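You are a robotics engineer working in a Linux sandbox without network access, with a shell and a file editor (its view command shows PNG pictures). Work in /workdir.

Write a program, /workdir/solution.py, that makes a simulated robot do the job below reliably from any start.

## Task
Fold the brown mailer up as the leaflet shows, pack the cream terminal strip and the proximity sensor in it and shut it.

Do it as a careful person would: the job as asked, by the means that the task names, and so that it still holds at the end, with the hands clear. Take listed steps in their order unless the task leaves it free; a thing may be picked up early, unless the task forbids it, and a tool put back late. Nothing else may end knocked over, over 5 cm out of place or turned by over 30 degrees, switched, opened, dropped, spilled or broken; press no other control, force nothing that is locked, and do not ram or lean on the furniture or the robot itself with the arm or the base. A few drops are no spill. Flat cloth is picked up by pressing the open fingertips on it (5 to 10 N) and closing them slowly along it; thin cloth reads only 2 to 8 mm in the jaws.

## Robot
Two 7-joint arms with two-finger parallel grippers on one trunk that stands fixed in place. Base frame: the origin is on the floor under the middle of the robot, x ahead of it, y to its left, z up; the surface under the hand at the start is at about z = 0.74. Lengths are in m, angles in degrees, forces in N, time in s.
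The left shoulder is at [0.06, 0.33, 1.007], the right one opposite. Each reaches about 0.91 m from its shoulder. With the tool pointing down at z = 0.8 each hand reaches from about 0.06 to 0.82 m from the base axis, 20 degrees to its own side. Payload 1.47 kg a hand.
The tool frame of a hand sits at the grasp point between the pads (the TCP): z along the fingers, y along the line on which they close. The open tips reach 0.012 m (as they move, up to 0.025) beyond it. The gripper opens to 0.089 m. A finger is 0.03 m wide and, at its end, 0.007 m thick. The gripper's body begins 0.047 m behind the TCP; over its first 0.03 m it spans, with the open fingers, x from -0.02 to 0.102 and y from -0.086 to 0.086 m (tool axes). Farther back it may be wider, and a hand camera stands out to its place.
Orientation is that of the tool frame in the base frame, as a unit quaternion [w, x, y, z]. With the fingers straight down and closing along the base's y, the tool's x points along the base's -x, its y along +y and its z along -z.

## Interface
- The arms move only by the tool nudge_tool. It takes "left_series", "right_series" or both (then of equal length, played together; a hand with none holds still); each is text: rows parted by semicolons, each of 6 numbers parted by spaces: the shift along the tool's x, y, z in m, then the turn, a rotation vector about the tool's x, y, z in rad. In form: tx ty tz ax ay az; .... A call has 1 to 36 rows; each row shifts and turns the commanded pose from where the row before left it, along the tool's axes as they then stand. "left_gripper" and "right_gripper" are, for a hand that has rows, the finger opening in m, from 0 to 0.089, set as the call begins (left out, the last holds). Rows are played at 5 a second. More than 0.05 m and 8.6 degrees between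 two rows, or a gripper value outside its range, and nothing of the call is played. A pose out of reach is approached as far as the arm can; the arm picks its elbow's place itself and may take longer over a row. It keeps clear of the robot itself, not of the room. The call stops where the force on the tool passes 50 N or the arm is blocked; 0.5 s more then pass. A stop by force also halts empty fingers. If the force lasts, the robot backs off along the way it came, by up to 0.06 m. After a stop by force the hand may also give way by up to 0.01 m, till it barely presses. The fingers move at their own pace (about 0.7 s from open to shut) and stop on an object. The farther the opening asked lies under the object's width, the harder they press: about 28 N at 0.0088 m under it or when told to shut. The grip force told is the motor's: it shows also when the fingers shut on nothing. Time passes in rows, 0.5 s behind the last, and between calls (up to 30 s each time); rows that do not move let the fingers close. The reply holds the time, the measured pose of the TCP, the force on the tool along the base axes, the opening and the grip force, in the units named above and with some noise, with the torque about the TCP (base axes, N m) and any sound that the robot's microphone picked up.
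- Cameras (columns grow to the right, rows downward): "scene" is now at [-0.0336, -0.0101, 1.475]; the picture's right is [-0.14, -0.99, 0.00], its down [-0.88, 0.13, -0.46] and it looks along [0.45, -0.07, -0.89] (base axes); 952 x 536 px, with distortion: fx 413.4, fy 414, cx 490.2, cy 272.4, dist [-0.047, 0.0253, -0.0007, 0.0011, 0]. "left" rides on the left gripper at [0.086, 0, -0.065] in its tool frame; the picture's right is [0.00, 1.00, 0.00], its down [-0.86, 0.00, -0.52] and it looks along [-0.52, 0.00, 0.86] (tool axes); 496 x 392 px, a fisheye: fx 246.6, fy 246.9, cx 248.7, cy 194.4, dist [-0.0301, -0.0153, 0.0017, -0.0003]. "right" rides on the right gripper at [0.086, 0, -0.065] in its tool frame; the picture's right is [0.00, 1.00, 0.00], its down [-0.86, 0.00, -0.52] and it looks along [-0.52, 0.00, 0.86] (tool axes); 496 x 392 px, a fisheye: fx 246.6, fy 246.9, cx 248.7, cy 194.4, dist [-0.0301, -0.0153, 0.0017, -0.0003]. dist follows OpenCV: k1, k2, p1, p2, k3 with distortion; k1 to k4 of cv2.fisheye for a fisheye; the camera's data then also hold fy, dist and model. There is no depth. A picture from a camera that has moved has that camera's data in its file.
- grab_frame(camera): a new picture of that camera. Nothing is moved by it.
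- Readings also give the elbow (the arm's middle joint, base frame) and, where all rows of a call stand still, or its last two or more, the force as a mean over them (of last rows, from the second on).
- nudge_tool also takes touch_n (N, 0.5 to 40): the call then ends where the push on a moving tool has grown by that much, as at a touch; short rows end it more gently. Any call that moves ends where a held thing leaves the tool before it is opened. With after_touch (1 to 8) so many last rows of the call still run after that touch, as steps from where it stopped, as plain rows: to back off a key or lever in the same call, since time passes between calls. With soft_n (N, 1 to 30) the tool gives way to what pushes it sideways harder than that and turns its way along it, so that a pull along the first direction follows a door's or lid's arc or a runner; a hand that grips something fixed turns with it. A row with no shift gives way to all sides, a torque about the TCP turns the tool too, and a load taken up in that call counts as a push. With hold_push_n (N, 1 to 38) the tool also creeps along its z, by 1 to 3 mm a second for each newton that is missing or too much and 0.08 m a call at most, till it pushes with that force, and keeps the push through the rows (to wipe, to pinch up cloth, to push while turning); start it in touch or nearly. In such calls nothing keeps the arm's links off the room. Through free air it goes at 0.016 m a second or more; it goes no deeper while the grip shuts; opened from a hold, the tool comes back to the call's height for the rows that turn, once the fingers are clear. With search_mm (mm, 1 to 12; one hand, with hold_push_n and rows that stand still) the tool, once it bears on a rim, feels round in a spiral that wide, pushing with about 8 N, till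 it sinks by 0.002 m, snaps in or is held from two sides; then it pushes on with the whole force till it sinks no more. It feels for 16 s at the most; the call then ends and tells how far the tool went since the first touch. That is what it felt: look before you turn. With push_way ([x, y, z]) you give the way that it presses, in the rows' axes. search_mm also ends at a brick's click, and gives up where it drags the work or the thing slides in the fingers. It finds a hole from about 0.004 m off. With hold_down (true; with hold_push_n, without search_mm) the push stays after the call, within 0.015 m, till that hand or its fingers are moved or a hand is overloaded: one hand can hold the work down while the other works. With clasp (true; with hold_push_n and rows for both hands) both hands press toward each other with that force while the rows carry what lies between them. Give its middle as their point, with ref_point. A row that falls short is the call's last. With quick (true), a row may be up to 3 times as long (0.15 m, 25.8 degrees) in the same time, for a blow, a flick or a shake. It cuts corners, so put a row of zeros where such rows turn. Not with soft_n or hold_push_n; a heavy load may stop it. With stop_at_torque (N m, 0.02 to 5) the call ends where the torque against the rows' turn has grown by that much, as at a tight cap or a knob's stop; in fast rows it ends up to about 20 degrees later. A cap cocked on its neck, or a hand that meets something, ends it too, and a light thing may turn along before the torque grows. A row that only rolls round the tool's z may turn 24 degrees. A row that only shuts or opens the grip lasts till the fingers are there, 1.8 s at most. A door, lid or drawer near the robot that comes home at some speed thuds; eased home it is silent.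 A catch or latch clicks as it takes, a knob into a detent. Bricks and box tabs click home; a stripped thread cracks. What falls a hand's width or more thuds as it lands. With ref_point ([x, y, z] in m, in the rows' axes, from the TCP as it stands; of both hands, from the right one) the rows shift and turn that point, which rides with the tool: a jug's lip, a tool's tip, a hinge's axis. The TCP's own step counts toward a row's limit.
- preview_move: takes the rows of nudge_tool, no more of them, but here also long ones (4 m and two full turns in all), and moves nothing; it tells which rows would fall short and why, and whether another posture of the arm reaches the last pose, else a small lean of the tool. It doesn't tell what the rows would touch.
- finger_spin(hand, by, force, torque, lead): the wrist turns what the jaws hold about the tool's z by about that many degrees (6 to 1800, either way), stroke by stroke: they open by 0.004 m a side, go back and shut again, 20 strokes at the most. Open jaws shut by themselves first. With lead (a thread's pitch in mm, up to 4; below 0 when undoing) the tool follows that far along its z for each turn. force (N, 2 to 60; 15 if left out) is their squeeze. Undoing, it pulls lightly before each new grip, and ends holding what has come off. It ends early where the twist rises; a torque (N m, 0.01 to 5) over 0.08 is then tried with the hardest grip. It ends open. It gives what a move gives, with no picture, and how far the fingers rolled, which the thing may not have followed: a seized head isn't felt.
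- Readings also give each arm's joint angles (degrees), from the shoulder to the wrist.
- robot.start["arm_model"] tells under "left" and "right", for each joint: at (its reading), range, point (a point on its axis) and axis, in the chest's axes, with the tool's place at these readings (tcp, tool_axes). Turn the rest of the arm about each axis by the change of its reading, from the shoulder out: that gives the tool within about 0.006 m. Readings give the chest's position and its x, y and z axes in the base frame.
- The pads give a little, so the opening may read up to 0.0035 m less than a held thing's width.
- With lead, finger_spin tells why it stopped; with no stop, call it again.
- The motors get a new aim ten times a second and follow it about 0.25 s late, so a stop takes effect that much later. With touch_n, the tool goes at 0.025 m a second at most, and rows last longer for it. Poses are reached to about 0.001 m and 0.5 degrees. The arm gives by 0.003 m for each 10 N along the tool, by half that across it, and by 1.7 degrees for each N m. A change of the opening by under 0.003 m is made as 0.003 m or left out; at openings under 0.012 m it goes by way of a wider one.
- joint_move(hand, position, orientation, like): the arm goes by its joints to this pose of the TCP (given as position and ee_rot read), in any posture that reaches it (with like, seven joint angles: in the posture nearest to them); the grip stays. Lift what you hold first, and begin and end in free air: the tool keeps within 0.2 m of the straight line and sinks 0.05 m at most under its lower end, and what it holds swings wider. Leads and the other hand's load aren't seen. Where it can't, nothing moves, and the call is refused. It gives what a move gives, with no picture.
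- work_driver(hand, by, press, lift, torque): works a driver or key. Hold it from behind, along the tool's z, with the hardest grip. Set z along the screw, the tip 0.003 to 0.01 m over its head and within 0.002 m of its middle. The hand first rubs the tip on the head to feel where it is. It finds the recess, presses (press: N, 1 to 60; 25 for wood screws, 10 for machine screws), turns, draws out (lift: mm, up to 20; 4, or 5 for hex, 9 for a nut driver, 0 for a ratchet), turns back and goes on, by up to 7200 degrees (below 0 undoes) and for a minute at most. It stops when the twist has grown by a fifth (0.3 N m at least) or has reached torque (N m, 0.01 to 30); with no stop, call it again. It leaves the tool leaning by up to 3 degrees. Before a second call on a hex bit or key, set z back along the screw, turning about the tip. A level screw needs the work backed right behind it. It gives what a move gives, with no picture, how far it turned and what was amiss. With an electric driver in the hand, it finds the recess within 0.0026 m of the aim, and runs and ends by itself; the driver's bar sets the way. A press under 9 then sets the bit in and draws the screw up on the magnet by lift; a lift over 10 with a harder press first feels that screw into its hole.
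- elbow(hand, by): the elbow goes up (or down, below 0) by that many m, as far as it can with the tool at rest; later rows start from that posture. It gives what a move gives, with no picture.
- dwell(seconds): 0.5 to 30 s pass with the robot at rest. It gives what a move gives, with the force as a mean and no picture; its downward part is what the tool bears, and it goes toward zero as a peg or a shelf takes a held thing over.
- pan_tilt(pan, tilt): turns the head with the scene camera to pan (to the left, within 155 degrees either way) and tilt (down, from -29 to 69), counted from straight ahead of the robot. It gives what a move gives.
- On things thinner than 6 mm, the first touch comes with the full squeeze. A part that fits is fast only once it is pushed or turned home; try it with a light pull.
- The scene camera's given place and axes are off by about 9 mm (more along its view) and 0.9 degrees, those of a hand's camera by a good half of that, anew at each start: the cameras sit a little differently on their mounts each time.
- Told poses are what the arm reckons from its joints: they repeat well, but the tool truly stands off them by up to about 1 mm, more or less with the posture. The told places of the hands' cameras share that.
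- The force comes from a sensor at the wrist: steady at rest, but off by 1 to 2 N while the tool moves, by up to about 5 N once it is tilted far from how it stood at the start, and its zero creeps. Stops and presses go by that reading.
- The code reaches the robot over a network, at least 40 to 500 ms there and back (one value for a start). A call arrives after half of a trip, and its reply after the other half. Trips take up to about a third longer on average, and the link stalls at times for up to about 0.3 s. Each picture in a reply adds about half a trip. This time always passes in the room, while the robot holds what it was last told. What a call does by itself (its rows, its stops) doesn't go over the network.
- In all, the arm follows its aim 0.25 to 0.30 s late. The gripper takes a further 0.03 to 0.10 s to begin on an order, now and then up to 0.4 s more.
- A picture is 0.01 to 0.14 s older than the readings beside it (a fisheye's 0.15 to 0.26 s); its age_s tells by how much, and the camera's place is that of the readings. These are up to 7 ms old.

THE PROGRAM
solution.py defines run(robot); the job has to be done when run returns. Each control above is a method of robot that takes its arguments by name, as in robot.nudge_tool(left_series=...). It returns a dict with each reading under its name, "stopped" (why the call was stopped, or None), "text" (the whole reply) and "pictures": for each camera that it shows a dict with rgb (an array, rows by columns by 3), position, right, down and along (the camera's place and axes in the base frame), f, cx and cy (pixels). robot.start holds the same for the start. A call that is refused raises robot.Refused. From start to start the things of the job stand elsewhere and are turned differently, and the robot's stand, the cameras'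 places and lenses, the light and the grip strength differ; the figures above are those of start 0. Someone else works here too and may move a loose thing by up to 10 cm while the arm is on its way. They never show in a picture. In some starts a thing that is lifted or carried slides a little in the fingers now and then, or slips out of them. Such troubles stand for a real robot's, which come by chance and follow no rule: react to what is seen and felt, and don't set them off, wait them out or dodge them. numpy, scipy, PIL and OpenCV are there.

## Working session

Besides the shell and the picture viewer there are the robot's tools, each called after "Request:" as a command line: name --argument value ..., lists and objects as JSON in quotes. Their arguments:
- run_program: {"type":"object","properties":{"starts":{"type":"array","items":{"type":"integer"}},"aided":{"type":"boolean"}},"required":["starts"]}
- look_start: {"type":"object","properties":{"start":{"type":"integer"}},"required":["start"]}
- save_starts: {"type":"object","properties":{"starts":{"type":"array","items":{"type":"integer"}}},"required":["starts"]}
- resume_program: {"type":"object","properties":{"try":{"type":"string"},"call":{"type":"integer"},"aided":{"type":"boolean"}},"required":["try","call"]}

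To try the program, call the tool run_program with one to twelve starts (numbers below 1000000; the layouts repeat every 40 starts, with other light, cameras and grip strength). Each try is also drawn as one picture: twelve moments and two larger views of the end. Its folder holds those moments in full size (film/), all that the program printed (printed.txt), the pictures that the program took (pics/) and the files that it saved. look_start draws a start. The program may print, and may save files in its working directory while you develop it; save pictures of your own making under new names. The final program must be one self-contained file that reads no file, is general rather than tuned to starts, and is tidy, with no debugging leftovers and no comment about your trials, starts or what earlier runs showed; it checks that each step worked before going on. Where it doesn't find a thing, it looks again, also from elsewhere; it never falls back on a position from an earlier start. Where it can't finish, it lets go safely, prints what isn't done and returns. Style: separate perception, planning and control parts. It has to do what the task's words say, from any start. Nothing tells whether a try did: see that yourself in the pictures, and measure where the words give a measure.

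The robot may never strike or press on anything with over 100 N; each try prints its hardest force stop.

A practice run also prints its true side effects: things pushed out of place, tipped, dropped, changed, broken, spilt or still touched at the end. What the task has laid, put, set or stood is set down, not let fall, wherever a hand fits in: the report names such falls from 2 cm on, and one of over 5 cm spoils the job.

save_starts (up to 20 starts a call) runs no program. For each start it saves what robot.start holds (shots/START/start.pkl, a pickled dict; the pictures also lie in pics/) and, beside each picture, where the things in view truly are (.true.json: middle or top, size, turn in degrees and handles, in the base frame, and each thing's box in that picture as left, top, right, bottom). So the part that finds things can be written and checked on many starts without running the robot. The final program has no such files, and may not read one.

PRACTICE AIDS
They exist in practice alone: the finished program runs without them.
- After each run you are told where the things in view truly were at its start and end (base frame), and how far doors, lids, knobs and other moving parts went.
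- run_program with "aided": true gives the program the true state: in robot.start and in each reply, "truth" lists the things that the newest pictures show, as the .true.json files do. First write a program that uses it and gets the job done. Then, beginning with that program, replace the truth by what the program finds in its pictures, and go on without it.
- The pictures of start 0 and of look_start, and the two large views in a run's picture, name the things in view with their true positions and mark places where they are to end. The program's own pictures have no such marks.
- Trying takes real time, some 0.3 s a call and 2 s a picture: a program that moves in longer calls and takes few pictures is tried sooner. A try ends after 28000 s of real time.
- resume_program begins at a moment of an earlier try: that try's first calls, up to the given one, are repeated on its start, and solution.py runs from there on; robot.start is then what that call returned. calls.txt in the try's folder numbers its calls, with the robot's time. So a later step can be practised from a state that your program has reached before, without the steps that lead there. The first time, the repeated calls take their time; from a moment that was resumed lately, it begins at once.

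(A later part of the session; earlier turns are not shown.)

Request:
run_program --starts '[71,72,73,74,75,76,77,78,79]' --aided true

```text
start 71: the program ran to its end; ended at 865 s after 369 calls; force stops 0; side effects: none; picture: runs/056_start71/film.png
truly, at the start (base frame, m): brown mailer middle [0.552, -0.003, 0.741], turned -84.0 degrees; cream terminal strip middle [0.63, 0.338, 0.748], turned 2.0 degrees; brown mailer inside top [0.556, -0.002, 0.743], turned -84.0 degrees; proximity sensor middle [0.629, -0.326, 0.752], turned -117.0 degrees; brown mailer right front ear middle [0.479, -0.127, 0.741], turned to -0.0 degrees (shut 90.0, open 0.0); brown mailer right outer wall middle [0.566, -0.127, 0.741], turned to -0.0 degrees (shut 90.0, open 0.0); brown mailer right wall top middle [0.57, -0.162, 0.741], turned to 0.0 degrees (shut 90.0, open 0.0); brown mailer front wall middle [0.465, -0.013, 0.741], turned to 0.0 degrees (shut 90.0, open 0.0); brown mailer right inner wall middle [0.574, -0.196, 0.741], turned to 0.0 degrees (shut 90.0, open 0.0); folded grey t-shirt middle [0.653, 0.731, 0.769], turned -89.0 degrees; folded grey t-shirt middle [0.659, 0.738, 0.75], turned -91.0 degrees; brown mailer right back ear middle [0.651, -0.107, 0.741], turned to 0.0 degrees (shut 90.0, open 0.0); brown mailer left front ear middle [0.453, 0.102, 0.741], turned to -0.0 degrees (shut 90.0, open 0.0); brown mailer back wall middle [0.64, 0.007, 0.741], turned to -0.0 degrees (shut 90.0, open 0.0); brown mailer left outer wall middle [0.538, 0.121, 0.741], turned to -0.0 degrees (shut 90.0, open 0.0); brown mailer right lid wing middle [0.738, -0.088, 0.741], turned to 0.0 degrees (shut 90.0, open 0.0)
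truly, at the end (base frame, m): brown mailer middle [0.505, -0.154, 0.741], turned -78.0 degrees; cream terminal strip middle [0.464, 0.131, 0.755], turned -3.0 degrees; brown mailer inside top [0.508, -0.153, 0.743], turned -78.0 degrees; proximity sensor middle [0.629, -0.326, 0.752], turned -117.0 degrees; brown mailer right lid wing middle [0.582, -0.245, 0.86], turned to 0.2 degrees (shut 90.0, open 0.0); brown mailer right wall top middle [0.523, -0.242, 0.805], turned to 89.2 degrees (shut 90.0, open 0.0); brown mailer tuck flap middle [0.559, -0.142, 0.942], turned to 1.4 degrees (shut 90.0, open 0.0); brown mailer right outer wall middle [0.524, -0.246, 0.773], turned to 89.6 degrees (shut 90.0, open 0.0); brown mailer right inner wall middle [0.522, -0.239, 0.774], turned to 90.1 degrees (shut 90.0, open 0.0); brown mailer right back ear middle [0.554, -0.236, 0.772], turned to 89.5 degrees (shut 90.0, open 0.0); brown mailer lid middle [0.56, -0.142, 0.859], turned to 0.5 degrees (shut 90.0, open 0.0); brown mailer front wall middle [0.449, -0.166, 0.773], turned to 89.9 degrees (shut 90.0, open 0.0); brown mailer back wall middle [0.56, -0.142, 0.773], turned to 89.6 degrees (shut 90.0, open 0.0); brown mailer left lid wing middle [0.538, -0.039, 0.86], turned to 0.2 degrees (shut 90.0, open 0.0); brown mailer left wall top middle [0.486, -0.066, 0.805], turned to 86.1 degrees (shut 90.0, open 0.0)
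truly, parts that move: brown mailer right front ear turns from 90 (shut) to 0 (open) degrees: -0 at the start, -13.1 to 143.6 on the way, 89.5 at the end; brown mailer right outer wall turns from 90 (shut) to 0 (open) degrees: -0 at the start, -0 to 90.4 on the way, 89.6 at the end; brown mailer right wall top turns from 90 (shut) to 0 (open) degrees: 0 at the start, 0 to 99.4 on the way, 89.2 at the end; brown mailer front wall turns from 90 (shut) to 0 (open) degrees: 0 at the start, 0 to 142.7 on the way, 89.9 at the end; brown mailer right inner wall turns from 90 (shut) to 0 (open) degrees: 0 at the start, 0 to 109.1 on the way, 90.1 at the end; brown mailer right back ear turns from 90 (shut) to 0 (open) degrees: 0 at the start, -5.2 to 138.1 on the way, 89.5 at the end; brown mailer left front ear turns from 90 (shut) to 0 (open) degrees: -0 at the start, -13.1 to 143.9 on the way, 89.5 at the end; brown mailer back wall turns from 90 (shut) to 0 (open) degrees: -0 at the start, -0 to 138.2 on the way, 89.6 at the end
Stopped: the left hand cannot set out: no posture suits its way. Not done: pack the parts; fold the wings and the tuck; shut the lid.

start 72: the program ran to its end; ended at 1247 s after 461 calls; force stops 0; side effects: order strip was dropped, not set down; cream terminal strip was let fall 8 cm into its place; picture: runs/056_start72/film.png
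truly, at the start (base frame, m): brown mailer middle [0.348, -0.097, 0.741], turned -70.0 degrees; cream terminal strip middle [0.343, 0.213, 0.748], turned -74.0 degrees; brown mailer inside top [0.352, -0.096, 0.743], turned -70.0 degrees; proximity sensor middle [0.338, -0.369, 0.752], turned -81.0 degrees; brown mailer left lid wing middle [0.477, 0.062, 0.741], turned to 0.0 degrees (shut 90.0, open 0.0); brown mailer left back ear middle [0.39, 0.041, 0.741], turned to 0.0 degrees (shut 90.0, open 0.0); brown mailer lid middle [0.512, -0.037, 0.741], turned to -0.0 degrees (shut 90.0, open 0.0); brown mailer back wall middle [0.431, -0.067, 0.741], turned to -0.0 degrees (shut 90.0, open 0.0); brown mailer right inner wall middle [0.415, -0.28, 0.741], turned to 0.0 degrees (shut 90.0, open 0.0); brown mailer tuck flap middle [0.59, -0.009, 0.741], turned to -0.0 degrees (shut 90.0, open 0.0); brown mailer left outer wall middle [0.306, 0.02, 0.741], turned to -0.0 degrees (shut 90.0, open 0.0); brown mailer right wall top middle [0.403, -0.247, 0.741], turned to 0.0 degrees (shut 90.0, open 0.0); brown mailer left wall top middle [0.294, 0.053, 0.741], turned to 0.0 degrees (shut 90.0, open 0.0); brown mailer right outer wall middle [0.391, -0.215, 0.741], turned to -0.0 degrees (shut 90.0, open 0.0); brown mailer left inner wall middle [0.282, 0.085, 0.741], turned to 0.0 degrees (shut 90.0, open 0.0); brown mailer right front ear middle [0.306, -0.235, 0.741], turned to -0.0 degrees (shut 90.0, open 0.0)
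truly, at the end (base frame, m): brown mailer middle [0.439, 0.034, 0.741], turned -96.0 degrees; grey t-shirt middle [0.557, 0.417, 0.783], its own corners (two of the hem, then the upper outer ends) [[0.566, 0.323, 0.744], [0.538, 0.428, 0.742], [0.686, 0.337, 0.752], [0.497, 0.348, 0.741]], the middle of its top edge [0.589, 0.528, 0.744], 12% lying open; brown mailer right wall top middle [0.429, -0.055, 0.805], turned to 86.4 degrees (shut 90.0, open 0.0); brown mailer left wall top middle [0.449, 0.124, 0.805], turned to 84.3 degrees (shut 90.0, open 0.0); brown mailer right outer wall middle [0.428, -0.059, 0.773], turned to 89.6 degrees (shut 90.0, open 0.0); brown mailer right lid wing middle [0.428, -0.042, 0.788], turned to 103.2 degrees (shut 90.0, open 0.0); yellow cloth middle [0.516, -0.529, 0.757], its own corners [[0.617, -0.504, 0.748], [0.597, -0.584, 0.741], [0.464, -0.565, 0.741], [0.467, -0.429, 0.741]], 29% lying open; brown mailer left outer wall middle [0.449, 0.127, 0.773], turned to 89.6 degrees (shut 90.0, open 0.0); brown mailer left lid wing middle [0.445, 0.108, 0.789], turned to 109.5 degrees (shut 90.0, open 0.0); brown mailer right inner wall middle [0.429, -0.052, 0.774], turned to 92.9 degrees (shut 90.0, open 0.0); brown mailer left inner wall middle [0.449, 0.12, 0.774], turned to 95.1 degrees (shut 90.0, open 0.0); folded grey t-shirt middle [0.403, 0.681, 0.769], turned -89.0 degrees; brown mailer lid middle [0.44, 0.034, 0.811], turned to 82.7 degrees (shut 90.0, open 0.0); folded grey t-shirt middle [0.409, 0.688, 0.75], turned -91.0 degrees; brown mailer tuck flap middle [0.386, 0.04, 0.789], turned to 96.0 degrees (shut 90.0, open 0.0); brown mailer front wall middle [0.382, 0.041, 0.773], turned to 89.2 degrees (shut 90.0, open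 0.0)
truly, parts that move: brown mailer left lid wing turns from 90 (shut) to 0 (open) degrees: 0 at the start, -7.7 to 172 on the way, 109.5 at the end; brown mailer left back ear turns from 90 (shut) to 0 (open) degrees: 0 at the start, -4.4 to 135 on the way, 89.5 at the end; brown mailer lid turns from 90 (shut) to 0 (open) degrees: -0 at the start, -1.5 to 82.8 on the way, 82.7 at the end; brown mailer back wall turns from 90 (shut) to 0 (open) degrees: -0 at the start, -0 to 137.7 on the way, 90.9 at the end; brown mailer right inner wall turns from 90 (shut) to 0 (open) degrees: 0 at the start, 0 to 108.7 on the way, 92.9 at the end; brown mailer tuck flap turns from 90 (shut) to 0 (open) degrees: -0 at the start, -0.5 to 122 on the way, 96 at the end; brown mailer left outer wall turns from 90 (shut) to 0 (open) degrees: -0 at the start, -0 to 90.4 on the way, 89.6 at the end; brown mailer right wall top turns from 90 (shut) to 0 (open) degrees: 0 at the start, 0 to 99.6 on the way, 86.4 at the end
The mailer is folded, packed and shut.

start 73: the program ran to its end; ended at 1298 s after 534 calls; force stops 0; side effects: none; picture: runs/056_start73/film.png
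truly, at the start (base frame, m): brown mailer middle [0.414, -0.132, 0.741], turned -73.0 degrees; cream terminal strip middle [0.449, 0.203, 0.748], turned -21.0 degrees; brown mailer inside top [0.418, -0.131, 0.743], turned -73.0 degrees; proximity sensor middle [0.473, -0.439, 0.752], turned -96.0 degrees; brown mailer left back ear middle [0.464, 0.003, 0.741], turned to 0.0 degrees (shut 90.0, open 0.0); brown mailer left lid wing middle [0.551, 0.019, 0.741], turned to 0.0 degrees (shut 90.0, open 0.0); brown mailer left outer wall middle [0.378, -0.013, 0.741], turned to -0.0 degrees (shut 90.0, open 0.0); brown mailer left wall top middle [0.368, 0.021, 0.741], turned to 0.0 degrees (shut 90.0, open 0.0); brown mailer left inner wall middle [0.359, 0.054, 0.741], turned to 0.0 degrees (shut 90.0, open 0.0); brown mailer back wall middle [0.499, -0.107, 0.741], turned to -0.0 degrees (shut 90.0, open 0.0); brown mailer lid middle [0.581, -0.082, 0.741], turned to -0.0 degrees (shut 90.0, open 0.0); brown mailer left front ear middle [0.298, -0.047, 0.741], turned to -0.0 degrees (shut 90.0, open 0.0); brown mailer tuck flap middle [0.661, -0.059, 0.741], turned to -0.0 degrees (shut 90.0, open 0.0); brown mailer front wall middle [0.33, -0.158, 0.741], turned to 0.0 degrees (shut 90.0, open 0.0); brown mailer right front ear middle [0.364, -0.267, 0.741], turned to -0.0 degrees (shut 90.0, open 0.0); brown mailer right outer wall middle [0.45, -0.252, 0.741], turned to -0.0 degrees (shut 90.0, open 0.0)
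truly, at the end (base frame, m): brown mailer left wall top middle [0.463, 0.024, 0.805], turned to 86.7 degrees (shut 90.0, open 0.0); brown mailer right wall top middle [0.453, -0.157, 0.805], turned to 89.9 degrees (shut 90.0, open 0.0); grey t-shirt middle [0.657, 0.367, 0.784], its own corners (two of the hem, then the upper outer ends) [[0.666, 0.273, 0.744], [0.638, 0.378, 0.742], [0.786, 0.287, 0.752], [0.597, 0.298, 0.741]], the middle of its top edge [0.689, 0.478, 0.744], 12% lying open; brown mailer left outer wall middle [0.463, 0.027, 0.773], turned to 89.6 degrees (shut 90.0, open 0.0); brown mailer right outer wall middle [0.453, -0.16, 0.773], turned to 89.6 degrees (shut 90.0, open 0.0); brown mailer left inner wall middle [0.463, 0.02, 0.774], turned to 92.6 degrees (shut 90.0, open 0.0); brown mailer right inner wall middle [0.453, -0.153, 0.774], turned to 89.5 degrees (shut 90.0, open 0.0); yellow cloth middle [0.616, -0.579, 0.757], its own corners [[0.717, -0.554, 0.748], [0.697, -0.634, 0.741], [0.564, -0.615, 0.741], [0.567, -0.479, 0.741]], 29% lying open; brown mailer lid middle [0.458, -0.067, 0.802], turned to 91.5 degrees (shut 90.0, open 0.0); brown mailer front wall middle [0.401, -0.063, 0.773], turned to 89.4 degrees (shut 90.0, open 0.0); brown mailer tuck flap middle [0.404, -0.063, 0.772], turned to 88.1 degrees (shut 90.0, open 0.0)
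truly, parts that move: brown mailer left back ear turns from 90 (shut) to 0 (open) degrees: 0 at the start, -4.1 to 134 on the way, 89.5 at the end; brown mailer left lid wing turns from 90 (shut) to 0 (open) degrees: 0 at the start, -5.8 to 172 on the way, 103.2 at the end; brown mailer left outer wall turns from 90 (shut) to 0 (open) degrees: -0 at the start, -0 to 90.4 on the way, 89.6 at the end; brown mailer left wall top turns from 90 (shut) to 0 (open) degrees: 0 at the start, 0 to 98.4 on the way, 86.7 at the end; brown mailer left inner wall turns from 90 (shut) to 0 (open) degrees: 0 at the start, 0 to 108.4 on the way, 92.6 at the end; brown mailer back wall turns from 90 (shut) to 0 (open) degrees: -0 at the start, -0 to 137.5 on the way, 90.9 at the end; brown mailer lid turns from 90 (shut) to 0 (open) degrees: -0 at the start, -1.4 to 91.5 on the way, 91.5 at the end; brown mailer left front ear turns from 90 (shut) to 0 (open) degrees: -0 at the start, -11.4 to 140.9 on the way, 89.5 at the end
The mailer is folded, packed and shut.

start 74: the program ran to its end; ended at 1128 s after 437 calls; force stops 0; side effects: none; picture: runs/056_start74/film.png
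truly, at the start (base frame, m): brown mailer middle [0.356, -0.031, 0.741], turned -107.0 degrees; cream terminal strip middle [0.336, 0.298, 0.748], turned 49.0 degrees; brown mailer inside top [0.36, -0.033, 0.743], turned -107.0 degrees; proximity sensor middle [0.369, -0.35, 0.752], turned -113.0 degrees; brown mailer left wall top middle [0.404, 0.121, 0.741], turned to 0.0 degrees (shut 90.0, open 0.0); brown mailer left inner wall middle [0.414, 0.154, 0.741], turned to 0.0 degrees (shut 90.0, open 0.0); brown mailer left outer wall middle [0.394, 0.088, 0.741], turned to -0.0 degrees (shut 90.0, open 0.0); brown mailer left back ear middle [0.473, 0.052, 0.741], turned to 0.0 degrees (shut 90.0, open 0.0); brown mailer left front ear middle [0.308, 0.104, 0.741], turned to -0.0 degrees (shut 90.0, open 0.0); brown mailer left lid wing middle [0.555, 0.017, 0.741], turned to 0.0 degrees (shut 90.0, open 0.0); brown mailer right back ear middle [0.405, -0.167, 0.741], turned to 0.0 degrees (shut 90.0, open 0.0); brown mailer back wall middle [0.441, -0.058, 0.741], turned to -0.0 degrees (shut 90.0, open 0.0); brown mailer right lid wing middle [0.492, -0.184, 0.741], turned to 0.0 degrees (shut 90.0, open 0.0); brown mailer right outer wall middle [0.319, -0.151, 0.741], turned to -0.0 degrees (shut 90.0, open 0.0); brown mailer right wall top middle [0.309, -0.184, 0.741], turned to 0.0 degrees (shut 90.0, open 0.0); brown mailer right inner wall middle [0.298, -0.217, 0.741], turned to 0.0 degrees (shut 90.0, open 0.0)
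truly, at the end (base frame, m): yellow cloth middle [0.516, -0.479, 0.757], its own corners [[0.617, -0.454, 0.748], [0.596, -0.534, 0.741], [0.464, -0.515, 0.741], [0.467, -0.379, 0.741]], 29% lying open; grey t-shirt middle [0.557, 0.467, 0.784], its own corners (two of the hem, then the upper outer ends) [[0.566, 0.373, 0.744], [0.538, 0.478, 0.742], [0.686, 0.387, 0.752], [0.497, 0.398, 0.741]], the middle of its top edge [0.589, 0.578, 0.744], 12% lying open; brown mailer left wall top middle [0.422, 0.06, 0.804], turned to 90.7 degrees (shut 90.0, open 0.0); brown mailer right wall top middle [0.44, -0.12, 0.805], turned to 84.1 degrees (shut 90.0, open 0.0); brown mailer left outer wall middle [0.422, 0.063, 0.773], turned to 89.6 degrees (shut 90.0, open 0.0); brown mailer right outer wall middle [0.441, -0.123, 0.773], turned to 89.6 degrees (shut 90.0, open 0.0); brown mailer right inner wall middle [0.44, -0.116, 0.774], turned to 95.2 degrees (shut 90.0, open 0.0); brown mailer left inner wall middle [0.422, 0.056, 0.773], turned to 88.7 degrees (shut 90.0, open 0.0); brown mailer lid middle [0.432, -0.03, 0.802], turned to 91.4 degrees (shut 90.0, open 0.0); brown mailer front wall middle [0.375, -0.036, 0.773], turned to 89.3 degrees (shut 90.0, open 0.0)
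truly, parts that move: brown mailer left wall top turns from 90 (shut) to 0 (open) degrees: 0 at the start, 0 to 99.4 on the way, 90.7 at the end; brown mailer left inner wall turns from 90 (shut) to 0 (open) degrees: 0 at the start, 0 to 108.6 on the way, 88.7 at the end; brown mailer left outer wall turns from 90 (shut) to 0 (open) degrees: -0 at the start, -0 to 90.4 on the way, 89.6 at the end; brown mailer left back ear turns from 90 (shut) to 0 (open) degrees: 0 at the start, -4.5 to 144.5 on the way, 89.5 at the end; brown mailer left front ear turns from 90 (shut) to 0 (open) degrees: -0 at the start, -12.3 to 144.1 on the way, 89.5 at the end; brown mailer left lid wing turns from 90 (shut) to 0 (open) degrees: 0 at the start, 0 to 172 on the way, 103.2 at the end; brown mailer right back ear turns from 90 (shut) to 0 (open) degrees: 0 at the start, -4.5 to 135.2 on the way, 89.5 at the end; brown mailer back wall turns from 90 (shut) to 0 (open) degrees: -0 at the start, -0 to 137.7 on the way, 91 at the end
The mailer is folded, packed and shut.

start 75: the program ran to its end; ended at 1282 s after 467 calls; force stops 0; side effects: order sensor was dropped, not set down; proximity sensor was let fall 8 cm into its place; picture: runs/056_start75/film.png
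truly, at the start (base frame, m): brown mailer middle [0.315, -0.008, 0.741], turned -104.0 degrees; cream terminal strip middle [0.346, 0.333, 0.748], turned -9.0 degrees; brown mailer inside top [0.319, -0.009, 0.743], turned -104.0 degrees; proximity sensor middle [0.384, -0.321, 0.752], turned -86.0 degrees; brown mailer left inner wall middle [0.363, 0.18, 0.741], turned to 0.0 degrees (shut 90.0, open 0.0); brown mailer left wall top middle [0.354, 0.147, 0.741], turned to 0.0 degrees (shut 90.0, open 0.0); brown mailer left back ear middle [0.427, 0.082, 0.741], turned to 0.0 degrees (shut 90.0, open 0.0); brown mailer left outer wall middle [0.345, 0.113, 0.741], turned to -0.0 degrees (shut 90.0, open 0.0); brown mailer left lid wing middle [0.51, 0.051, 0.741], turned to 0.0 degrees (shut 90.0, open 0.0); brown mailer left front ear middle [0.259, 0.125, 0.741], turned to -0.0 degrees (shut 90.0, open 0.0); brown mailer right lid wing middle [0.458, -0.153, 0.741], turned to 0.0 degrees (shut 90.0, open 0.0); brown mailer back wall middle [0.4, -0.029, 0.741], turned to -0.0 degrees (shut 90.0, open 0.0); yellow cloth middle [0.516, -0.479, 0.757], its own corners [[0.617, -0.454, 0.748], [0.596, -0.534, 0.741], [0.464, -0.515, 0.741], [0.467, -0.379, 0.741]], 29% lying open; brown mailer tuck flap middle [0.564, -0.071, 0.741], turned to -0.0 degrees (shut 90.0, open 0.0); brown mailer lid middle [0.484, -0.051, 0.741], turned to -0.0 degrees (shut 90.0, open 0.0); mailer leaflet middle [0.77, -0.056, 0.873], turned -106.0 degrees
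truly, at the end (base frame, m): grey t-shirt middle [0.557, 0.467, 0.784], its own corners (two of the hem, then the upper outer ends) [[0.566, 0.373, 0.744], [0.538, 0.478, 0.742], [0.686, 0.387, 0.752], [0.497, 0.398, 0.741]], the middle of its top edge [0.589, 0.578, 0.744], 12% lying open; yellow cloth middle [0.516, -0.479, 0.757], its own corners [[0.617, -0.454, 0.748], [0.596, -0.534, 0.741], [0.464, -0.515, 0.741], [0.467, -0.379, 0.741]], 29% lying open; brown mailer right wall top middle [0.45, -0.116, 0.805], turned to 88.2 degrees (shut 90.0, open 0.0); brown mailer left wall top middle [0.431, 0.064, 0.805], turned to 85.1 degrees (shut 90.0, open 0.0); brown mailer right outer wall middle [0.45, -0.119, 0.773], turned to 89.6 degrees (shut 90.0, open 0.0); brown mailer left outer wall middle [0.431, 0.067, 0.773], turned to 89.6 degrees (shut 90.0, open 0.0); brown mailer right inner wall middle [0.449, -0.112, 0.774], turned to 91.1 degrees (shut 90.0, open 0.0); brown mailer left inner wall middle [0.431, 0.06, 0.774], turned to 94.2 degrees (shut 90.0, open 0.0); brown mailer lid middle [0.441, -0.026, 0.802], turned to 91.5 degrees (shut 90.0, open 0.0); brown mailer front wall middle [0.384, -0.032, 0.773], turned to 89.4 degrees (shut 90.0, open 0.0)
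truly, parts that move: brown mailer left inner wall turns from 90 (shut) to 0 (open) degrees: 0 at the start, 0 to 108.4 on the way, 94.2 at the end; brown mailer left wall top turns from 90 (shut) to 0 (open) degrees: 0 at the start, 0 to 98.8 on the way, 85.1 at the end; brown mailer left back ear turns from 90 (shut) to 0 (open) degrees: 0 at the start, -4.5 to 136 on the way, 89.5 at the end; brown mailer left outer wall turns from 90 (shut) to 0 (open) degrees: -0 at the start, -0 to 90.4 on the way, 89.6 at the end; brown mailer left lid wing turns from 90 (shut) to 0 (open) degrees: 0 at the start, 0 to 172 on the way, 103.2 at the end; brown mailer left front ear turns from 90 (shut) to 0 (open) degrees: -0 at the start, -13.1 to 144.3 on the way, 89.5 at the end; brown mailer right lid wing turns from 90 (shut) to 0 (open) degrees: 0 at the start, -5.9 to 172 on the way, 103.2 at the end; brown mailer back wall turns from 90 (shut) to 0 (open) degrees: -0 at the start, -0 to 137.7 on the way, 90.9 at the end
The mailer is folded, packed and shut.

start 76: the program ran to its end; ended at 1072 s after 431 calls; force stops 0; side effects: order sensor was dropped, not set down; proximity sensor was let fall 8 cm into its place; picture: runs/056_start76/film.png
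truly, at the start (base frame, m): brown mailer middle [0.381, -0.082, 0.741], turned -62.0 degrees; cream terminal strip middle [0.401, 0.236, 0.748], turned -1.0 degrees; brown mailer inside top [0.385, -0.08, 0.743], turned -62.0 degrees; proximity sensor middle [0.41, -0.392, 0.752], turned -65.0 degrees; brown mailer right inner wall middle [0.474, -0.253, 0.741], turned to 0.0 degrees (shut 90.0, open 0.0); brown mailer right wall top middle [0.458, -0.222, 0.741], turned to 0.0 degrees (shut 90.0, open 0.0); brown mailer left lid wing middle [0.485, 0.094, 0.741], turned to 0.0 degrees (shut 90.0, open 0.0); brown mailer left back ear middle [0.403, 0.06, 0.741], turned to 0.0 degrees (shut 90.0, open 0.0); brown mailer lid middle [0.535, 0.001, 0.741], turned to -0.0 degrees (shut 90.0, open 0.0); brown mailer back wall middle [0.459, -0.04, 0.741], turned to -0.0 degrees (shut 90.0, open 0.0); brown mailer right front ear middle [0.36, -0.224, 0.741], turned to -0.0 degrees (shut 90.0, open 0.0); brown mailer right outer wall middle [0.441, -0.192, 0.741], turned to -0.0 degrees (shut 90.0, open 0.0); brown mailer left outer wall middle [0.322, 0.028, 0.741], turned to -0.0 degrees (shut 90.0, open 0.0); brown mailer tuck flap middle [0.607, 0.041, 0.741], turned to -0.0 degrees (shut 90.0, open 0.0); yellow cloth middle [0.566, -0.529, 0.757], its own corners [[0.667, -0.504, 0.748], [0.647, -0.584, 0.741], [0.514, -0.565, 0.741], [0.517, -0.429, 0.741]], 29% lying open; brown mailer left wall top middle [0.305, 0.059, 0.741], turned to 0.0 degrees (shut 90.0, open 0.0)
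truly, at the end (base frame, m): brown mailer middle [0.442, -0.084, 0.741], turned -90.0 degrees; yellow cloth middle [0.566, -0.529, 0.757], its own corners [[0.667, -0.504, 0.748], [0.647, -0.584, 0.741], [0.514, -0.565, 0.741], [0.517, -0.429, 0.741]], 29% lying open; brown mailer left wall top middle [0.442, 0.007, 0.805], turned to 89.3 degrees (shut 90.0, open 0.0); brown mailer right wall top middle [0.441, -0.174, 0.805], turned to 83.9 degrees (shut 90.0, open 0.0); grey t-shirt middle [0.607, 0.417, 0.784], its own corners (two of the hem, then the upper outer ends) [[0.616, 0.323, 0.744], [0.588, 0.428, 0.742], [0.736, 0.337, 0.752], [0.547, 0.348, 0.741]], the middle of its top edge [0.639, 0.528, 0.744], 12% lying open; brown mailer left outer wall middle [0.442, 0.01, 0.773], turned to 89.6 degrees (shut 90.0, open 0.0); brown mailer right outer wall middle [0.441, -0.177, 0.773], turned to 89.6 degrees (shut 90.0, open 0.0); brown mailer right inner wall middle [0.441, -0.17, 0.774], turned to 95.4 degrees (shut 90.0, open 0.0); brown mailer lid middle [0.442, -0.084, 0.802], turned to 91.4 degrees (shut 90.0, open 0.0)
truly, parts that move: brown mailer right inner wall turns from 90 (shut) to 0 (open) degrees: 0 at the start, 0 to 109.4 on the way, 95.4 at the end; brown mailer right wall top turns from 90 (shut) to 0 (open) degrees: 0 at the start, 0 to 99.4 on the way, 83.9 at the end; brown mailer left lid wing turns from 90 (shut) to 0 (open) degrees: 0 at the start, 0 to 172 on the way, 103.2 at the end; brown mailer left back ear turns from 90 (shut) to 0 (open) degrees: 0 at the start, -3.7 to 133.7 on the way, 89.5 at the end; brown mailer lid turns from 90 (shut) to 0 (open) degrees: -0 at the start, -1.7 to 91.4 on the way, 91.4 at the end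; brown mailer back wall turns from 90 (shut) to 0 (open) degrees: -0 at the start, -0 to 137.2 on the way, 91 at the end; brown mailer right front ear turns from 90 (shut) to 0 (open) degrees: -0 at the start, -13.1 to 151.2 on the way, 89.5 at the end; brown mailer right outer wall turns from 90 (shut) to 0 (open) degrees: -0 at the start, -0 to 90.4 on the way, 89.6 at the end
The mailer is folded, packed and shut.

start 77: the program ran to its end; ended at 1055 s after 440 calls; force stops 0; side effects: none; picture: runs/056_start77/film.png
truly, at the start (base frame, m): brown mailer middle [0.429, -0.071, 0.741], turned -94.0 degrees; cream terminal strip middle [0.431, 0.362, 0.748], turned -54.0 degrees; brown mailer inside top [0.433, -0.071, 0.743], turned -94.0 degrees; proximity sensor middle [0.433, -0.373, 0.752], turned -95.0 degrees; brown mailer left inner wall middle [0.441, 0.123, 0.741], turned to 0.0 degrees (shut 90.0, open 0.0); brown mailer left wall top middle [0.439, 0.088, 0.741], turned to 0.0 degrees (shut 90.0, open 0.0); brown mailer left outer wall middle [0.437, 0.054, 0.741], turned to -0.0 degrees (shut 90.0, open 0.0); brown mailer left front ear middle [0.349, 0.049, 0.741], turned to -0.0 degrees (shut 90.0, open 0.0); brown mailer left back ear middle [0.522, 0.038, 0.741], turned to 0.0 degrees (shut 90.0, open 0.0); brown mailer right outer wall middle [0.421, -0.196, 0.741], turned to -0.0 degrees (shut 90.0, open 0.0); brown mailer right wall top middle [0.418, -0.231, 0.741], turned to 0.0 degrees (shut 90.0, open 0.0); brown mailer right inner wall middle [0.416, -0.265, 0.741], turned to 0.0 degrees (shut 90.0, open 0.0); brown mailer right back ear middle [0.508, -0.191, 0.741], turned to 0.0 degrees (shut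 90.0, open 0.0); brown mailer right front ear middle [0.335, -0.18, 0.741], turned to -0.0 degrees (shut 90.0, open 0.0); brown mailer left lid wing middle [0.61, 0.023, 0.741], turned to 0.0 degrees (shut 90.0, open 0.0); brown mailer back wall middle [0.517, -0.077, 0.741], turned to -0.0 degrees (shut 90.0, open 0.0)
truly, at the end (base frame, m): brown mailer middle [0.448, 0.177, 0.741], turned -80.0 degrees; brown mailer left wall top middle [0.433, 0.266, 0.805], turned to 87.4 degrees (shut 90.0, open 0.0); grey t-shirt middle [0.607, 0.466, 0.783], its own corners (two of the hem, then the upper outer ends) [[0.616, 0.373, 0.744], [0.588, 0.478, 0.742], [0.737, 0.388, 0.752], [0.547, 0.398, 0.741]], the middle of its top edge [0.639, 0.578, 0.744], 12% lying open; brown mailer left outer wall middle [0.433, 0.269, 0.773], turned to 89.6 degrees (shut 90.0, open 0.0); brown mailer left inner wall middle [0.434, 0.262, 0.774], turned to 92.0 degrees (shut 90.0, open 0.0); folded grey t-shirt middle [0.453, 0.731, 0.769], turned -89.0 degrees; brown mailer lid middle [0.449, 0.177, 0.802], turned to 91.4 degrees (shut 90.0, open 0.0); folded grey t-shirt middle [0.459, 0.738, 0.75], turned -91.0 degrees; yellow cloth middle [0.566, -0.479, 0.757], its own corners [[0.667, -0.454, 0.748], [0.646, -0.534, 0.741], [0.514, -0.515, 0.741], [0.517, -0.379, 0.741]], 29% lying open; brown mailer back wall middle [0.504, 0.187, 0.773], turned to 91.0 degrees (shut 90.0, open 0.0); brown mailer front wall middle [0.392, 0.168, 0.773], turned to 89.4 degrees (shut 90.0, open 0.0); brown mailer right wall top middle [0.464, 0.088, 0.805], turned to 83.9 degrees (shut 90.0, open 0.0)
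truly, parts that move: brown mailer left inner wall turns from 90 (shut) to 0 (open) degrees: 0 at the start, 0 to 108.9 on the way, 92 at the end; brown mailer left wall top turns from 90 (shut) to 0 (open) degrees: 0 at the start, 0 to 99.2 on the way, 87.4 at the end; brown mailer left outer wall turns from 90 (shut) to 0 (open) degrees: -0 at the start, -0 to 90.4 on the way, 89.6 at the end; brown mailer left front ear turns from 90 (shut) to 0 (open) degrees: -0 at the start, -12.4 to 143 on the way, 89.5 at the end; brown mailer left back ear turns from 90 (shut) to 0 (open) degrees: 0 at the start, -4.6 to 140 on the way, 89.5 at the end; brown mailer right outer wall turns from 90 (shut) to 0 (open) degrees: -0 at the start, -0 to 90.4 on the way, 89.6 at the end; brown mailer right wall top turns from 90 (shut) to 0 (open) degrees: 0 at the start, 0 to 99 on the way, 83.9 at the end; brown mailer right inner wall turns from 90 (shut) to 0 (open) degrees: 0 at the start, 0 to 108.5 on the way, 95.4 at the end
The mailer is folded, packed and shut.

start 78: the program ran to its end; ended at 1091 s after 459 calls; force stops 0; side effects: order strip was dropped, not set down; cream terminal strip was let fall 8 cm into its place; picture: runs/056_start78/film.png
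truly, at the start (base frame, m): brown mailer middle [0.418, -0.062, 0.741], turned -79.0 degrees; cream terminal strip middle [0.459, 0.267, 0.748], turned -127.0 degrees; brown mailer inside top [0.422, -0.061, 0.743], turned -79.0 degrees; proximity sensor middle [0.451, -0.356, 0.752], turned -77.0 degrees; brown mailer left inner wall middle [0.381, 0.129, 0.741], turned to 0.0 degrees (shut 90.0, open 0.0); brown mailer left wall top middle [0.388, 0.095, 0.741], turned to 0.0 degrees (shut 90.0, open 0.0); brown mailer left back ear middle [0.481, 0.068, 0.741], turned to 0.0 degrees (shut 90.0, open 0.0); brown mailer left outer wall middle [0.394, 0.061, 0.741], turned to -0.0 degrees (shut 90.0, open 0.0); brown mailer left lid wing middle [0.57, 0.075, 0.741], turned to 0.0 degrees (shut 90.0, open 0.0); brown mailer left front ear middle [0.311, 0.035, 0.741], turned to -0.0 degrees (shut 90.0, open 0.0); brown mailer right wall top middle [0.448, -0.219, 0.741], turned to 0.0 degrees (shut 90.0, open 0.0); brown mailer back wall middle [0.504, -0.045, 0.741], turned to -0.0 degrees (shut 90.0, open 0.0); brown mailer right outer wall middle [0.441, -0.184, 0.741], turned to -0.0 degrees (shut 90.0, open 0.0); brown mailer right inner wall middle [0.455, -0.252, 0.741], turned to 0.0 degrees (shut 90.0, open 0.0); brown mailer right front ear middle [0.354, -0.191, 0.741], turned to -0.0 degrees (shut 90.0, open 0.0); brown mailer lid middle [0.589, -0.029, 0.741], turned to -0.0 degrees (shut 90.0, open 0.0)
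truly, at the end (base frame, m): brown mailer middle [0.469, 0.019, 0.741], turned -101.0 degrees; brown mailer right wall top middle [0.452, -0.069, 0.804], turned to 90.9 degrees (shut 90.0, open 0.0); brown mailer left wall top middle [0.486, 0.108, 0.805], turned to 85.8 degrees (shut 90.0, open 0.0); grey t-shirt middle [0.657, 0.467, 0.784], its own corners (two of the hem, then the upper outer ends) [[0.666, 0.373, 0.744], [0.638, 0.478, 0.742], [0.786, 0.387, 0.752], [0.597, 0.398, 0.741]], the middle of its top edge [0.689, 0.578, 0.744], 12% lying open; brown mailer right outer wall middle [0.451, -0.072, 0.773], turned to 89.6 degrees (shut 90.0, open 0.0); brown mailer right inner wall middle [0.452, -0.065, 0.773], turned to 88.4 degrees (shut 90.0, open 0.0); yellow cloth middle [0.616, -0.479, 0.757], its own corners [[0.717, -0.454, 0.748], [0.696, -0.534, 0.741], [0.564, -0.515, 0.741], [0.567, -0.379, 0.741]], 29% lying open; brown mailer left outer wall middle [0.486, 0.111, 0.773], turned to 89.6 degrees (shut 90.0, open 0.0); brown mailer left inner wall middle [0.485, 0.104, 0.774], turned to 93.5 degrees (shut 90.0, open 0.0); brown mailer lid middle [0.469, 0.019, 0.802], turned to 91.4 degrees (shut 90.0, open 0.0); brown mailer front wall middle [0.413, 0.03, 0.773], turned to 89.4 degrees (shut 90.0, open 0.0)
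truly, parts that move: brown mailer left inner wall turns from 90 (shut) to 0 (open) degrees: 0 at the start, 0 to 107.7 on the way, 93.5 at the end; brown mailer left wall top turns from 90 (shut) to 0 (open) degrees: 0 at the start, 0 to 97.9 on the way, 85.8 at the end; brown mailer left back ear turns from 90 (shut) to 0 (open) degrees: 0 at the start, -4.4 to 132.4 on the way, 89.5 at the end; brown mailer left outer wall turns from 90 (shut) to 0 (open) degrees: -0 at the start, -0 to 90.4 on the way, 89.6 at the end; brown mailer left lid wing turns from 90 (shut) to 0 (open) degrees: 0 at the start, -6.1 to 172 on the way, 103.2 at the end; brown mailer left front ear turns from 90 (shut) to 0 (open) degrees: -0 at the start, -10.5 to 141.3 on the way, 89.5 at the end; brown mailer right wall top turns from 90 (shut) to 0 (open) degrees: 0 at the start, 0 to 99.3 on the way, 90.9 at the end; brown mailer back wall turns from 90 (shut) to 0 (open) degrees: -0 at the start, -0 to 137.7 on the way, 91 at the end
The mailer is folded, packed and shut.

start 79: the program ran to its end; ended at 1121 s after 468 calls; force stops 0; side effects: none; picture: runs/056_start79/film.png
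truly, at the start (base frame, m): brown mailer middle [0.456, -0.056, 0.741], turned -76.0 degrees; cream terminal strip middle [0.455, 0.298, 0.748], turned 30.0 degrees; brown mailer inside top [0.46, -0.056, 0.743], turned -76.0 degrees; proximity sensor middle [0.464, -0.378, 0.752], turned -117.0 degrees; brown mailer right front ear middle [0.4, -0.189, 0.741], turned to -0.0 degrees (shut 90.0, open 0.0); brown mailer left inner wall middle [0.409, 0.132, 0.741], turned to 0.0 degrees (shut 90.0, open 0.0); brown mailer left wall top middle [0.417, 0.099, 0.741], turned to 0.0 degrees (shut 90.0, open 0.0); brown mailer left outer wall middle [0.426, 0.065, 0.741], turned to -0.0 degrees (shut 90.0, open 0.0); brown mailer right wall top middle [0.495, -0.212, 0.741], turned to 0.0 degrees (shut 90.0, open 0.0); brown mailer right outer wall middle [0.486, -0.178, 0.741], turned to -0.0 degrees (shut 90.0, open 0.0); brown mailer right inner wall middle [0.503, -0.245, 0.741], turned to 0.0 degrees (shut 90.0, open 0.0); brown mailer left back ear middle [0.512, 0.076, 0.741], turned to 0.0 degrees (shut 90.0, open 0.0); brown mailer left front ear middle [0.344, 0.034, 0.741], turned to -0.0 degrees (shut 90.0, open 0.0); brown mailer front wall middle [0.371, -0.078, 0.741], turned to 0.0 degrees (shut 90.0, open 0.0); brown mailer left lid wing middle [0.6, 0.088, 0.741], turned to 0.0 degrees (shut 90.0, open 0.0); brown mailer right back ear middle [0.568, -0.147, 0.741], turned to 0.0 degrees (shut 90.0, open 0.0)
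truly, at the end (base frame, m): brown mailer middle [0.458, -0.048, 0.741], turned -85.0 degrees; brown mailer left wall top middle [0.449, 0.042, 0.805], turned to 86.2 degrees (shut 90.0, open 0.0); brown mailer right wall top middle [0.466, -0.138, 0.805], turned to 85.8 degrees (shut 90.0, open 0.0); brown mailer left outer wall middle [0.449, 0.045, 0.773], turned to 89.6 degrees (shut 90.0, open 0.0); grey t-shirt middle [0.657, 0.417, 0.784], its own corners (two of the hem, then the upper outer ends) [[0.666, 0.323, 0.744], [0.638, 0.428, 0.742], [0.786, 0.337, 0.752], [0.597, 0.348, 0.741]], the middle of its top edge [0.689, 0.528, 0.744], 12% lying open; brown mailer left inner wall middle [0.45, 0.038, 0.774], turned to 93.2 degrees (shut 90.0, open 0.0); brown mailer right outer wall middle [0.466, -0.141, 0.773], turned to 89.6 degrees (shut 90.0, open 0.0); yellow cloth middle [0.616, -0.529, 0.757], its own corners [[0.717, -0.504, 0.748], [0.697, -0.584, 0.741], [0.564, -0.565, 0.741], [0.567, -0.429, 0.741]], 29% lying open; brown mailer right inner wall middle [0.465, -0.134, 0.774], turned to 93.5 degrees (shut 90.0, open 0.0); brown mailer lid middle [0.458, -0.048, 0.802], turned to 91.5 degrees (shut 90.0, open 0.0)
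truly, parts that move: brown mailer right front ear turns from 90 (shut) to 0 (open) degrees: -0 at the start, -12.5 to 142.1 on the way, 89.5 at the end; brown mailer left inner wall turns from 90 (shut) to 0 (open) degrees: 0 at the start, 0 to 109.7 on the way, 93.2 at the end; brown mailer left wall top turns from 90 (shut) to 0 (open) degrees: 0 at the start, 0 to 99 on the way, 86.2 at the end; brown mailer left outer wall turns from 90 (shut) to 0 (open) degrees: -0 at the start, -0 to 90.4 on the way, 89.6 at the end; brown mailer right wall top turns from 90 (shut) to 0 (open) degrees: 0 at the start, 0 to 98.6 on the way, 85.8 at the end; brown mailer right outer wall turns from 90 (shut) to 0 (open) degrees: -0 at the start, -0 to 90.4 on the way, 89.6 at the end; brown mailer right inner wall turns from 90 (shut) to 0 (open) degrees: 0 at the start, 0 to 108.9 on the way, 93.5 at the end; brown mailer left back ear turns from 90 (shut) to 0 (open) degrees: 0 at the start, -2.8 to 137.7 on the way, 89.5 at the end
The mailer is folded, packed and shut.
```

```bash
cd /workdir; for s in 71 72; do echo "--- $s"; awk '/== pack/{f=1} /== done pack/{f=0} f' runs/056_start$s/log.txt | grep -E "PART|OVERH|STOP|put aside|strip\(|sensor\(|FORCED|make_room|pinch|cost [0-9]{2}" | dev/c 150; done
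```

```text
--- 71
 PART terminal strip asarray score 0.91 at 632 340 -177 err(2.5 2.0 1.0) local [119.6 349.1]
 PART terminal strip asarray score 0.90 at 632 338 3 err(2.5 0.0 1.0) local [119.7 347.1]
241 615s carry l p[-14. 249.1 93.3] o30.1 f[ 0.2 0. -0.9] T(495 -3 z0 y-3.0 t0) strip(492 246 z96 y-2 t0) 
 OVERHANG 47.5 [-2.8 0.4 8.3]
FORCED DROP at 107
245 620s carry l p[ 8.2 106.5 93.3] o30.1 f[ 0.4 0. -0.9] T(495 -3 z0 y-3.0 t0) strip(507 103 z96 y-2 t0) 
246 621s carry l p[ 7.1 106.4 97. ] o60.0 f[ 0.2 -0.1 -0.7] T(495 -4 z0 y-3.0 t0) strip(512 130 z15 y-26 t90) 
 PART terminal strip detail score 0.28 at 488 87 0 err(-24.5 -43.0 26.0) local [-13.2 90.5]
 PART terminal strip asarray score 0.85 at 520 132 -25 err(8.0 2.5 1.5) local [ 17.2 137.2]
266 659s pinch r p[-58.6 -27.4 30.1] o2.9 f[-0. 0.1 0.8] T(494 -4 z1 y-3.0 t0) 
267 660s pinch/set r p[-57.9 -26.9 30.2] o2.9 f[-0.2 0.2 0.7] T(495 -4 z1 y-3.0 t0) 
269 662s make_room/set r p[-57.6 -90.1 30.3] o2.9 f[-0.1 -0. 0.8] T(492 -66 z1 y-3.0 t0) 
 PART terminal strip asarray score 0.61 at 529 122 -31 err(17.0 -8.5 -5.5) local [ 27.2 188.8]
 PART terminal strip greyness score 0.58 at 529 120 -29 err(17.0 -10.5 -2.5) local [ 27.3 186.8]
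283 694s carry l p[-14.2 249.3 92.7] o16.0 f[ 0.2 -0.2 -1.1] T(492 -66 z0 y-3.0 t0) strip(469 185 z102 y-3 t89) 
 OVERHANG 66.0 [-21.5 0.2 14.7]
287 697s carry l p[-13.1 194.8 93.2] o16.0 f[ 0.2 -0.1 -1.1] T(492 -66 z0 y-3.0 t0) strip(467 130 z103 y-3 t89) 
288 705s lay_in/put aside l p[-13.4 194.7 6.9] o16.0 f[ 0.1 -0.2 -1.1] T(492 -66 z0 y-3.0 t0) strip(467 130 z17 y-3 t90) 
289 706s lay_in/put aside l p[-13. 194.7 5.4] o16.0 f[ 0.1 -0.3 -0.8] T(492 -66 z0 y-3.0 t0) STOP r 2: th
 PART terminal strip detail score 0.34 at 483 26 180 err(16.2 -104.5 3.0) local [-14.1 90.5]
 PART terminal strip asarray score 0.73 at 638 -322 -114 err(170.5 -452.5 69.0) local [ 155.5 -250.4]
 PART terminal strip asarray score 0.78 at 464 123 178 err(-3.3 -6.7 1.5) local [-37.9 187.3]
 PART terminal strip asarray score 0.63 at 489 134 0 err(21.7 4.3 3.0) local [-13.4 199.4]
 PART terminal strip greyness score 0.61 at 485 132 0 err(17.7 2.3 3.0) local [-17.3 197.2]
317 762s carry l p[-13.1 250.1 93.6] o16.0 f[-0.1 -0.3 -1.3] T(492 -66 z0 y-3.0 t0) strip(472 186 z103 y-2 t90) 
 OVERHANG 64.0 [-19.2 0.3 14.6]
321 766s carry l p[-13.6 195.4 93. ] o16.0 f[-0.2 -0. -1.3] T(492 -66 z0 y-3.0 t0) strip(470 131 z102 y-2 t90) 
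322 774s lay_in/put aside l p[-13.1 195. 7.6] o16.0 f[-0.1 -0.3 -1.4] T(492 -66 z0 y-3.0 t0) strip(470 131 z17 y-2 t90) 
323 775s lay_in/put aside l p[-13.2 195.1 5.6] o16.0 f[-0.4 -0.5 -0.7] T(492 -66 z0 y-3.0 t0) STOP r 2: th
 PART terminal strip detail score 0.34 at 484 26 180 err(14.2 -104.3 2.0) local [-13. 90.5]
 PART terminal strip asarray score 0.73 at 638 -322 -114 err(167.5 -452.5 68.0) local [ 155.8 -250. ]
 PART terminal strip asarray score 0.79 at 467 126 178 err(-3.1 -4.5 0.5) local [-35.1 189.8]
 PART terminal strip asarray score 0.63 at 492 134 0 err(21.9 3.5 2.0) local [-10.5 198.9]
 PART terminal strip greyness score 0.60 at 488 132 0 err(17.9 1.5 2.0) local [-14.4 196.7]
351 832s carry l p[-13.9 250.8 92.5] o16.0 f[-0.4 -0.3 -1.3] T(492 -66 z0 y-3.0 t0) strip(471 186 z85 y-3 t89) 
 OVERHANG None [-19.6 -0.3 -2.3]
355 838s carry l p[ 2.7 23.4 91.6] o16.0 f[-0.2 -0.1 -1.3] T(501 -138 z0 y12.0 t0) strip(478 -41 z84 y-3 t89) 
356 841s lay_in/lower l p[ 2.9 22.5 62.5] o16.0 f[-0.3 0.2 -0.5] T(505 -154 z0 y12.0 t0) strip(478 -42 z55 y-3 t89) STOP stopped
357 842s carry l p[ 2. 23.7 92.3] o16.0 f[-0.5 -0.5 -1. ] T(505 -154 z0 y12.0 t0) strip(477 -41 z85 y-3 t89) 
358 846s carry l p[-15.8 194.9 92.6] o16.0 f[-0.8 -0.7 -1.3] T(505 -154 z0 y12.0 t0) strip(467 131 z85 y-3 t89) 
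359 852s lay_in/put aside l p[-15.9 195. 32.6] o16.0 f[-0.7 -0.7 -0.5] T(505 -154 z0 y12.0 t0) strip(467 131 z25 y-3 t90) STOP stop
360 853s release l p[-14.9 195.3 32.6] o25.3 f[-0.3 -0.5 -0.8] T(505 -154 z0 y12.0 t0) strip(464 131 z15 y-3 t90) 
 PLAN left way 0 cost 55.7 [ 25. -27. -19. 126. -8. 80. 111.] cpu 0.2
--- 72
 PART terminal strip asarray score 0.92 at 345 212 -75 err(2.0 -0.5 -0.5) local [-114.6 272.9]
 PART terminal strip asarray score 0.92 at 342 214 -75 err(-1.0 1.5 -0.5) local [-117.8 274.5]
245 707s carry l p[-13.7 251.3 93.2] o30.0 f[ 0.5 -0. -0.4] T(428 -72 z0 y-6.0 t0) strip(440 180 z95 y174 t1) 
 OVERHANG 48.0 [-2.5 -0.4 7.4]
FORCED DROP at 75
249 714s carry l p[ 8.1 77.5 93.1] o30.0 f[ 0.4 0. -0.5] T(428 -72 z0 y-6.0 t0) strip(443 5 z95 y174 t1) 
250 715s carry l p[ 7.2 77.3 97.1] o59.9 f[ 0.4 -0.1 -0.1] T(428 -72 z0 y-6.0 t0) strip(441 -13 z11 y174 t180) 
 PART terminal strip detail score 0.55 at 441 -13 -7 err(0.3 -0.2 -1.0) local [ 5.7 59. ]
 PLAN left way 0 cost 17.2 [-71. -55. 47. 129. 45. 86. 136.] cpu 0.4
267 764s lay_in r p[ 4.3 60.5 58.9] o41.1 f[-0.9 -0.8 0. ] T(427 -67 z0 y-7.0 t0) strip(441 -9 z11 y173 t180) STOP stopped
268 766s release r p[ 4.6 59.8 59.7] o50.0 f[-0.3 -0.8 -1.1] T(428 -63 z0 y-7.0 t0) strip(441 -6 z11 y173 t180) 
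 PART terminal strip detail score 0.74 at 443 -4 -7 err(2.0 2.0 0.0) local [ 6.6 60.3]
 PART proximity sensor asarray score 0.87 at 340 -368 -79 err(2.0 1.5 2.5) local [ -50.8 -313.3]
 PART proximity sensor asarray score 0.87 at 338 -368 -80 err(0.0 0.5 1.0) local [ -52.6 -314.6]
288 820s carry r p[ -15.2 -251. 93.6] o27.8 f[-0.2 -0.8 -1.8] T(428 -63 z0 y-7.0 t0) sensor(389 -311 z100 y-7 t0) 
 OVERHANG 27.5 [ 6.2 -0.1 11.9]
FORCED DROP at 149
292 825s carry r p[ -6. -149.6 94. ] o27.8 f[-0.2 -0.5 -1.6] T(428 -63 z0 y-7.0 t0) sensor(411 -211 z100 y-7 t0) 
293 827s carry r p[ -7. -149.8 97.7] o59.6 f[-0.3 -0.6 -1.1] T(426 -61 z0 y-8.0 t0) sensor(465 -179 z12 y-173 t60) he
 PART terminal strip detail score 0.81 at 442 -3 -7 err(0.9 1.5 1.0) local [ 6.2 59.3]
 PART proximity sensor detail score 0.16 at 410 -8 -8 err(-55.1 171.5 -15.5) local [-24.9 50.1]
 PART proximity sensor asarray score 0.57 at 475 -182 0 err(10.0 -3.5 -7.0) local [ 63. -114.6]
 PART proximity sensor asarray score 0.79 at 476 -172 10 err(10.8 6.6 3.0) local [ 62.4 -104.5]
318 879s pinch l p[-56.5 26.1 33.1] o3.0 f[-0.3 -0.3 0.1] T(429 -61 z1 y-8.0 t0) 
319 880s pinch/set l p[-55.1 25.1 33.1] o3.0 f[ 0.2 -1. 1.9] T(430 -62 z1 y-8.0 t0) strip(444 -5 z11 y173 t180) 
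321 884s make_room/set l p[-58.5 121.1 32.9] o3.0 f[ 0.2 -1.6 2.9] T(442 34 z1 y-8.0 t0) strip(457 90 z11 y173 t180) 
 PART proximity sensor asarray score 0.87 at 477 -177 7 err(11.8 1.6 0.0) local [ 61.8 -205.2]
 OVERHANG 26.0 [ 66. 42.1 -74.5]
340 934s lay_in/lower r p[ -7.7 -22.3 7.8] o27.8 f[-0.3 -0.5 -1.2] T(442 34 z0 y-8.0 t0) sensor(427 15 z15 y172 t60) STOP stopp
 PART terminal strip detail score 0.87 at 457 92 -7 err(0.3 1.3 0.0) local [ 6.1 59.4]
 PART proximity sensor detail score 0.69 at 429 15 173 err(2.3 0.3 1.0) local [-11.3 -20.7]
```

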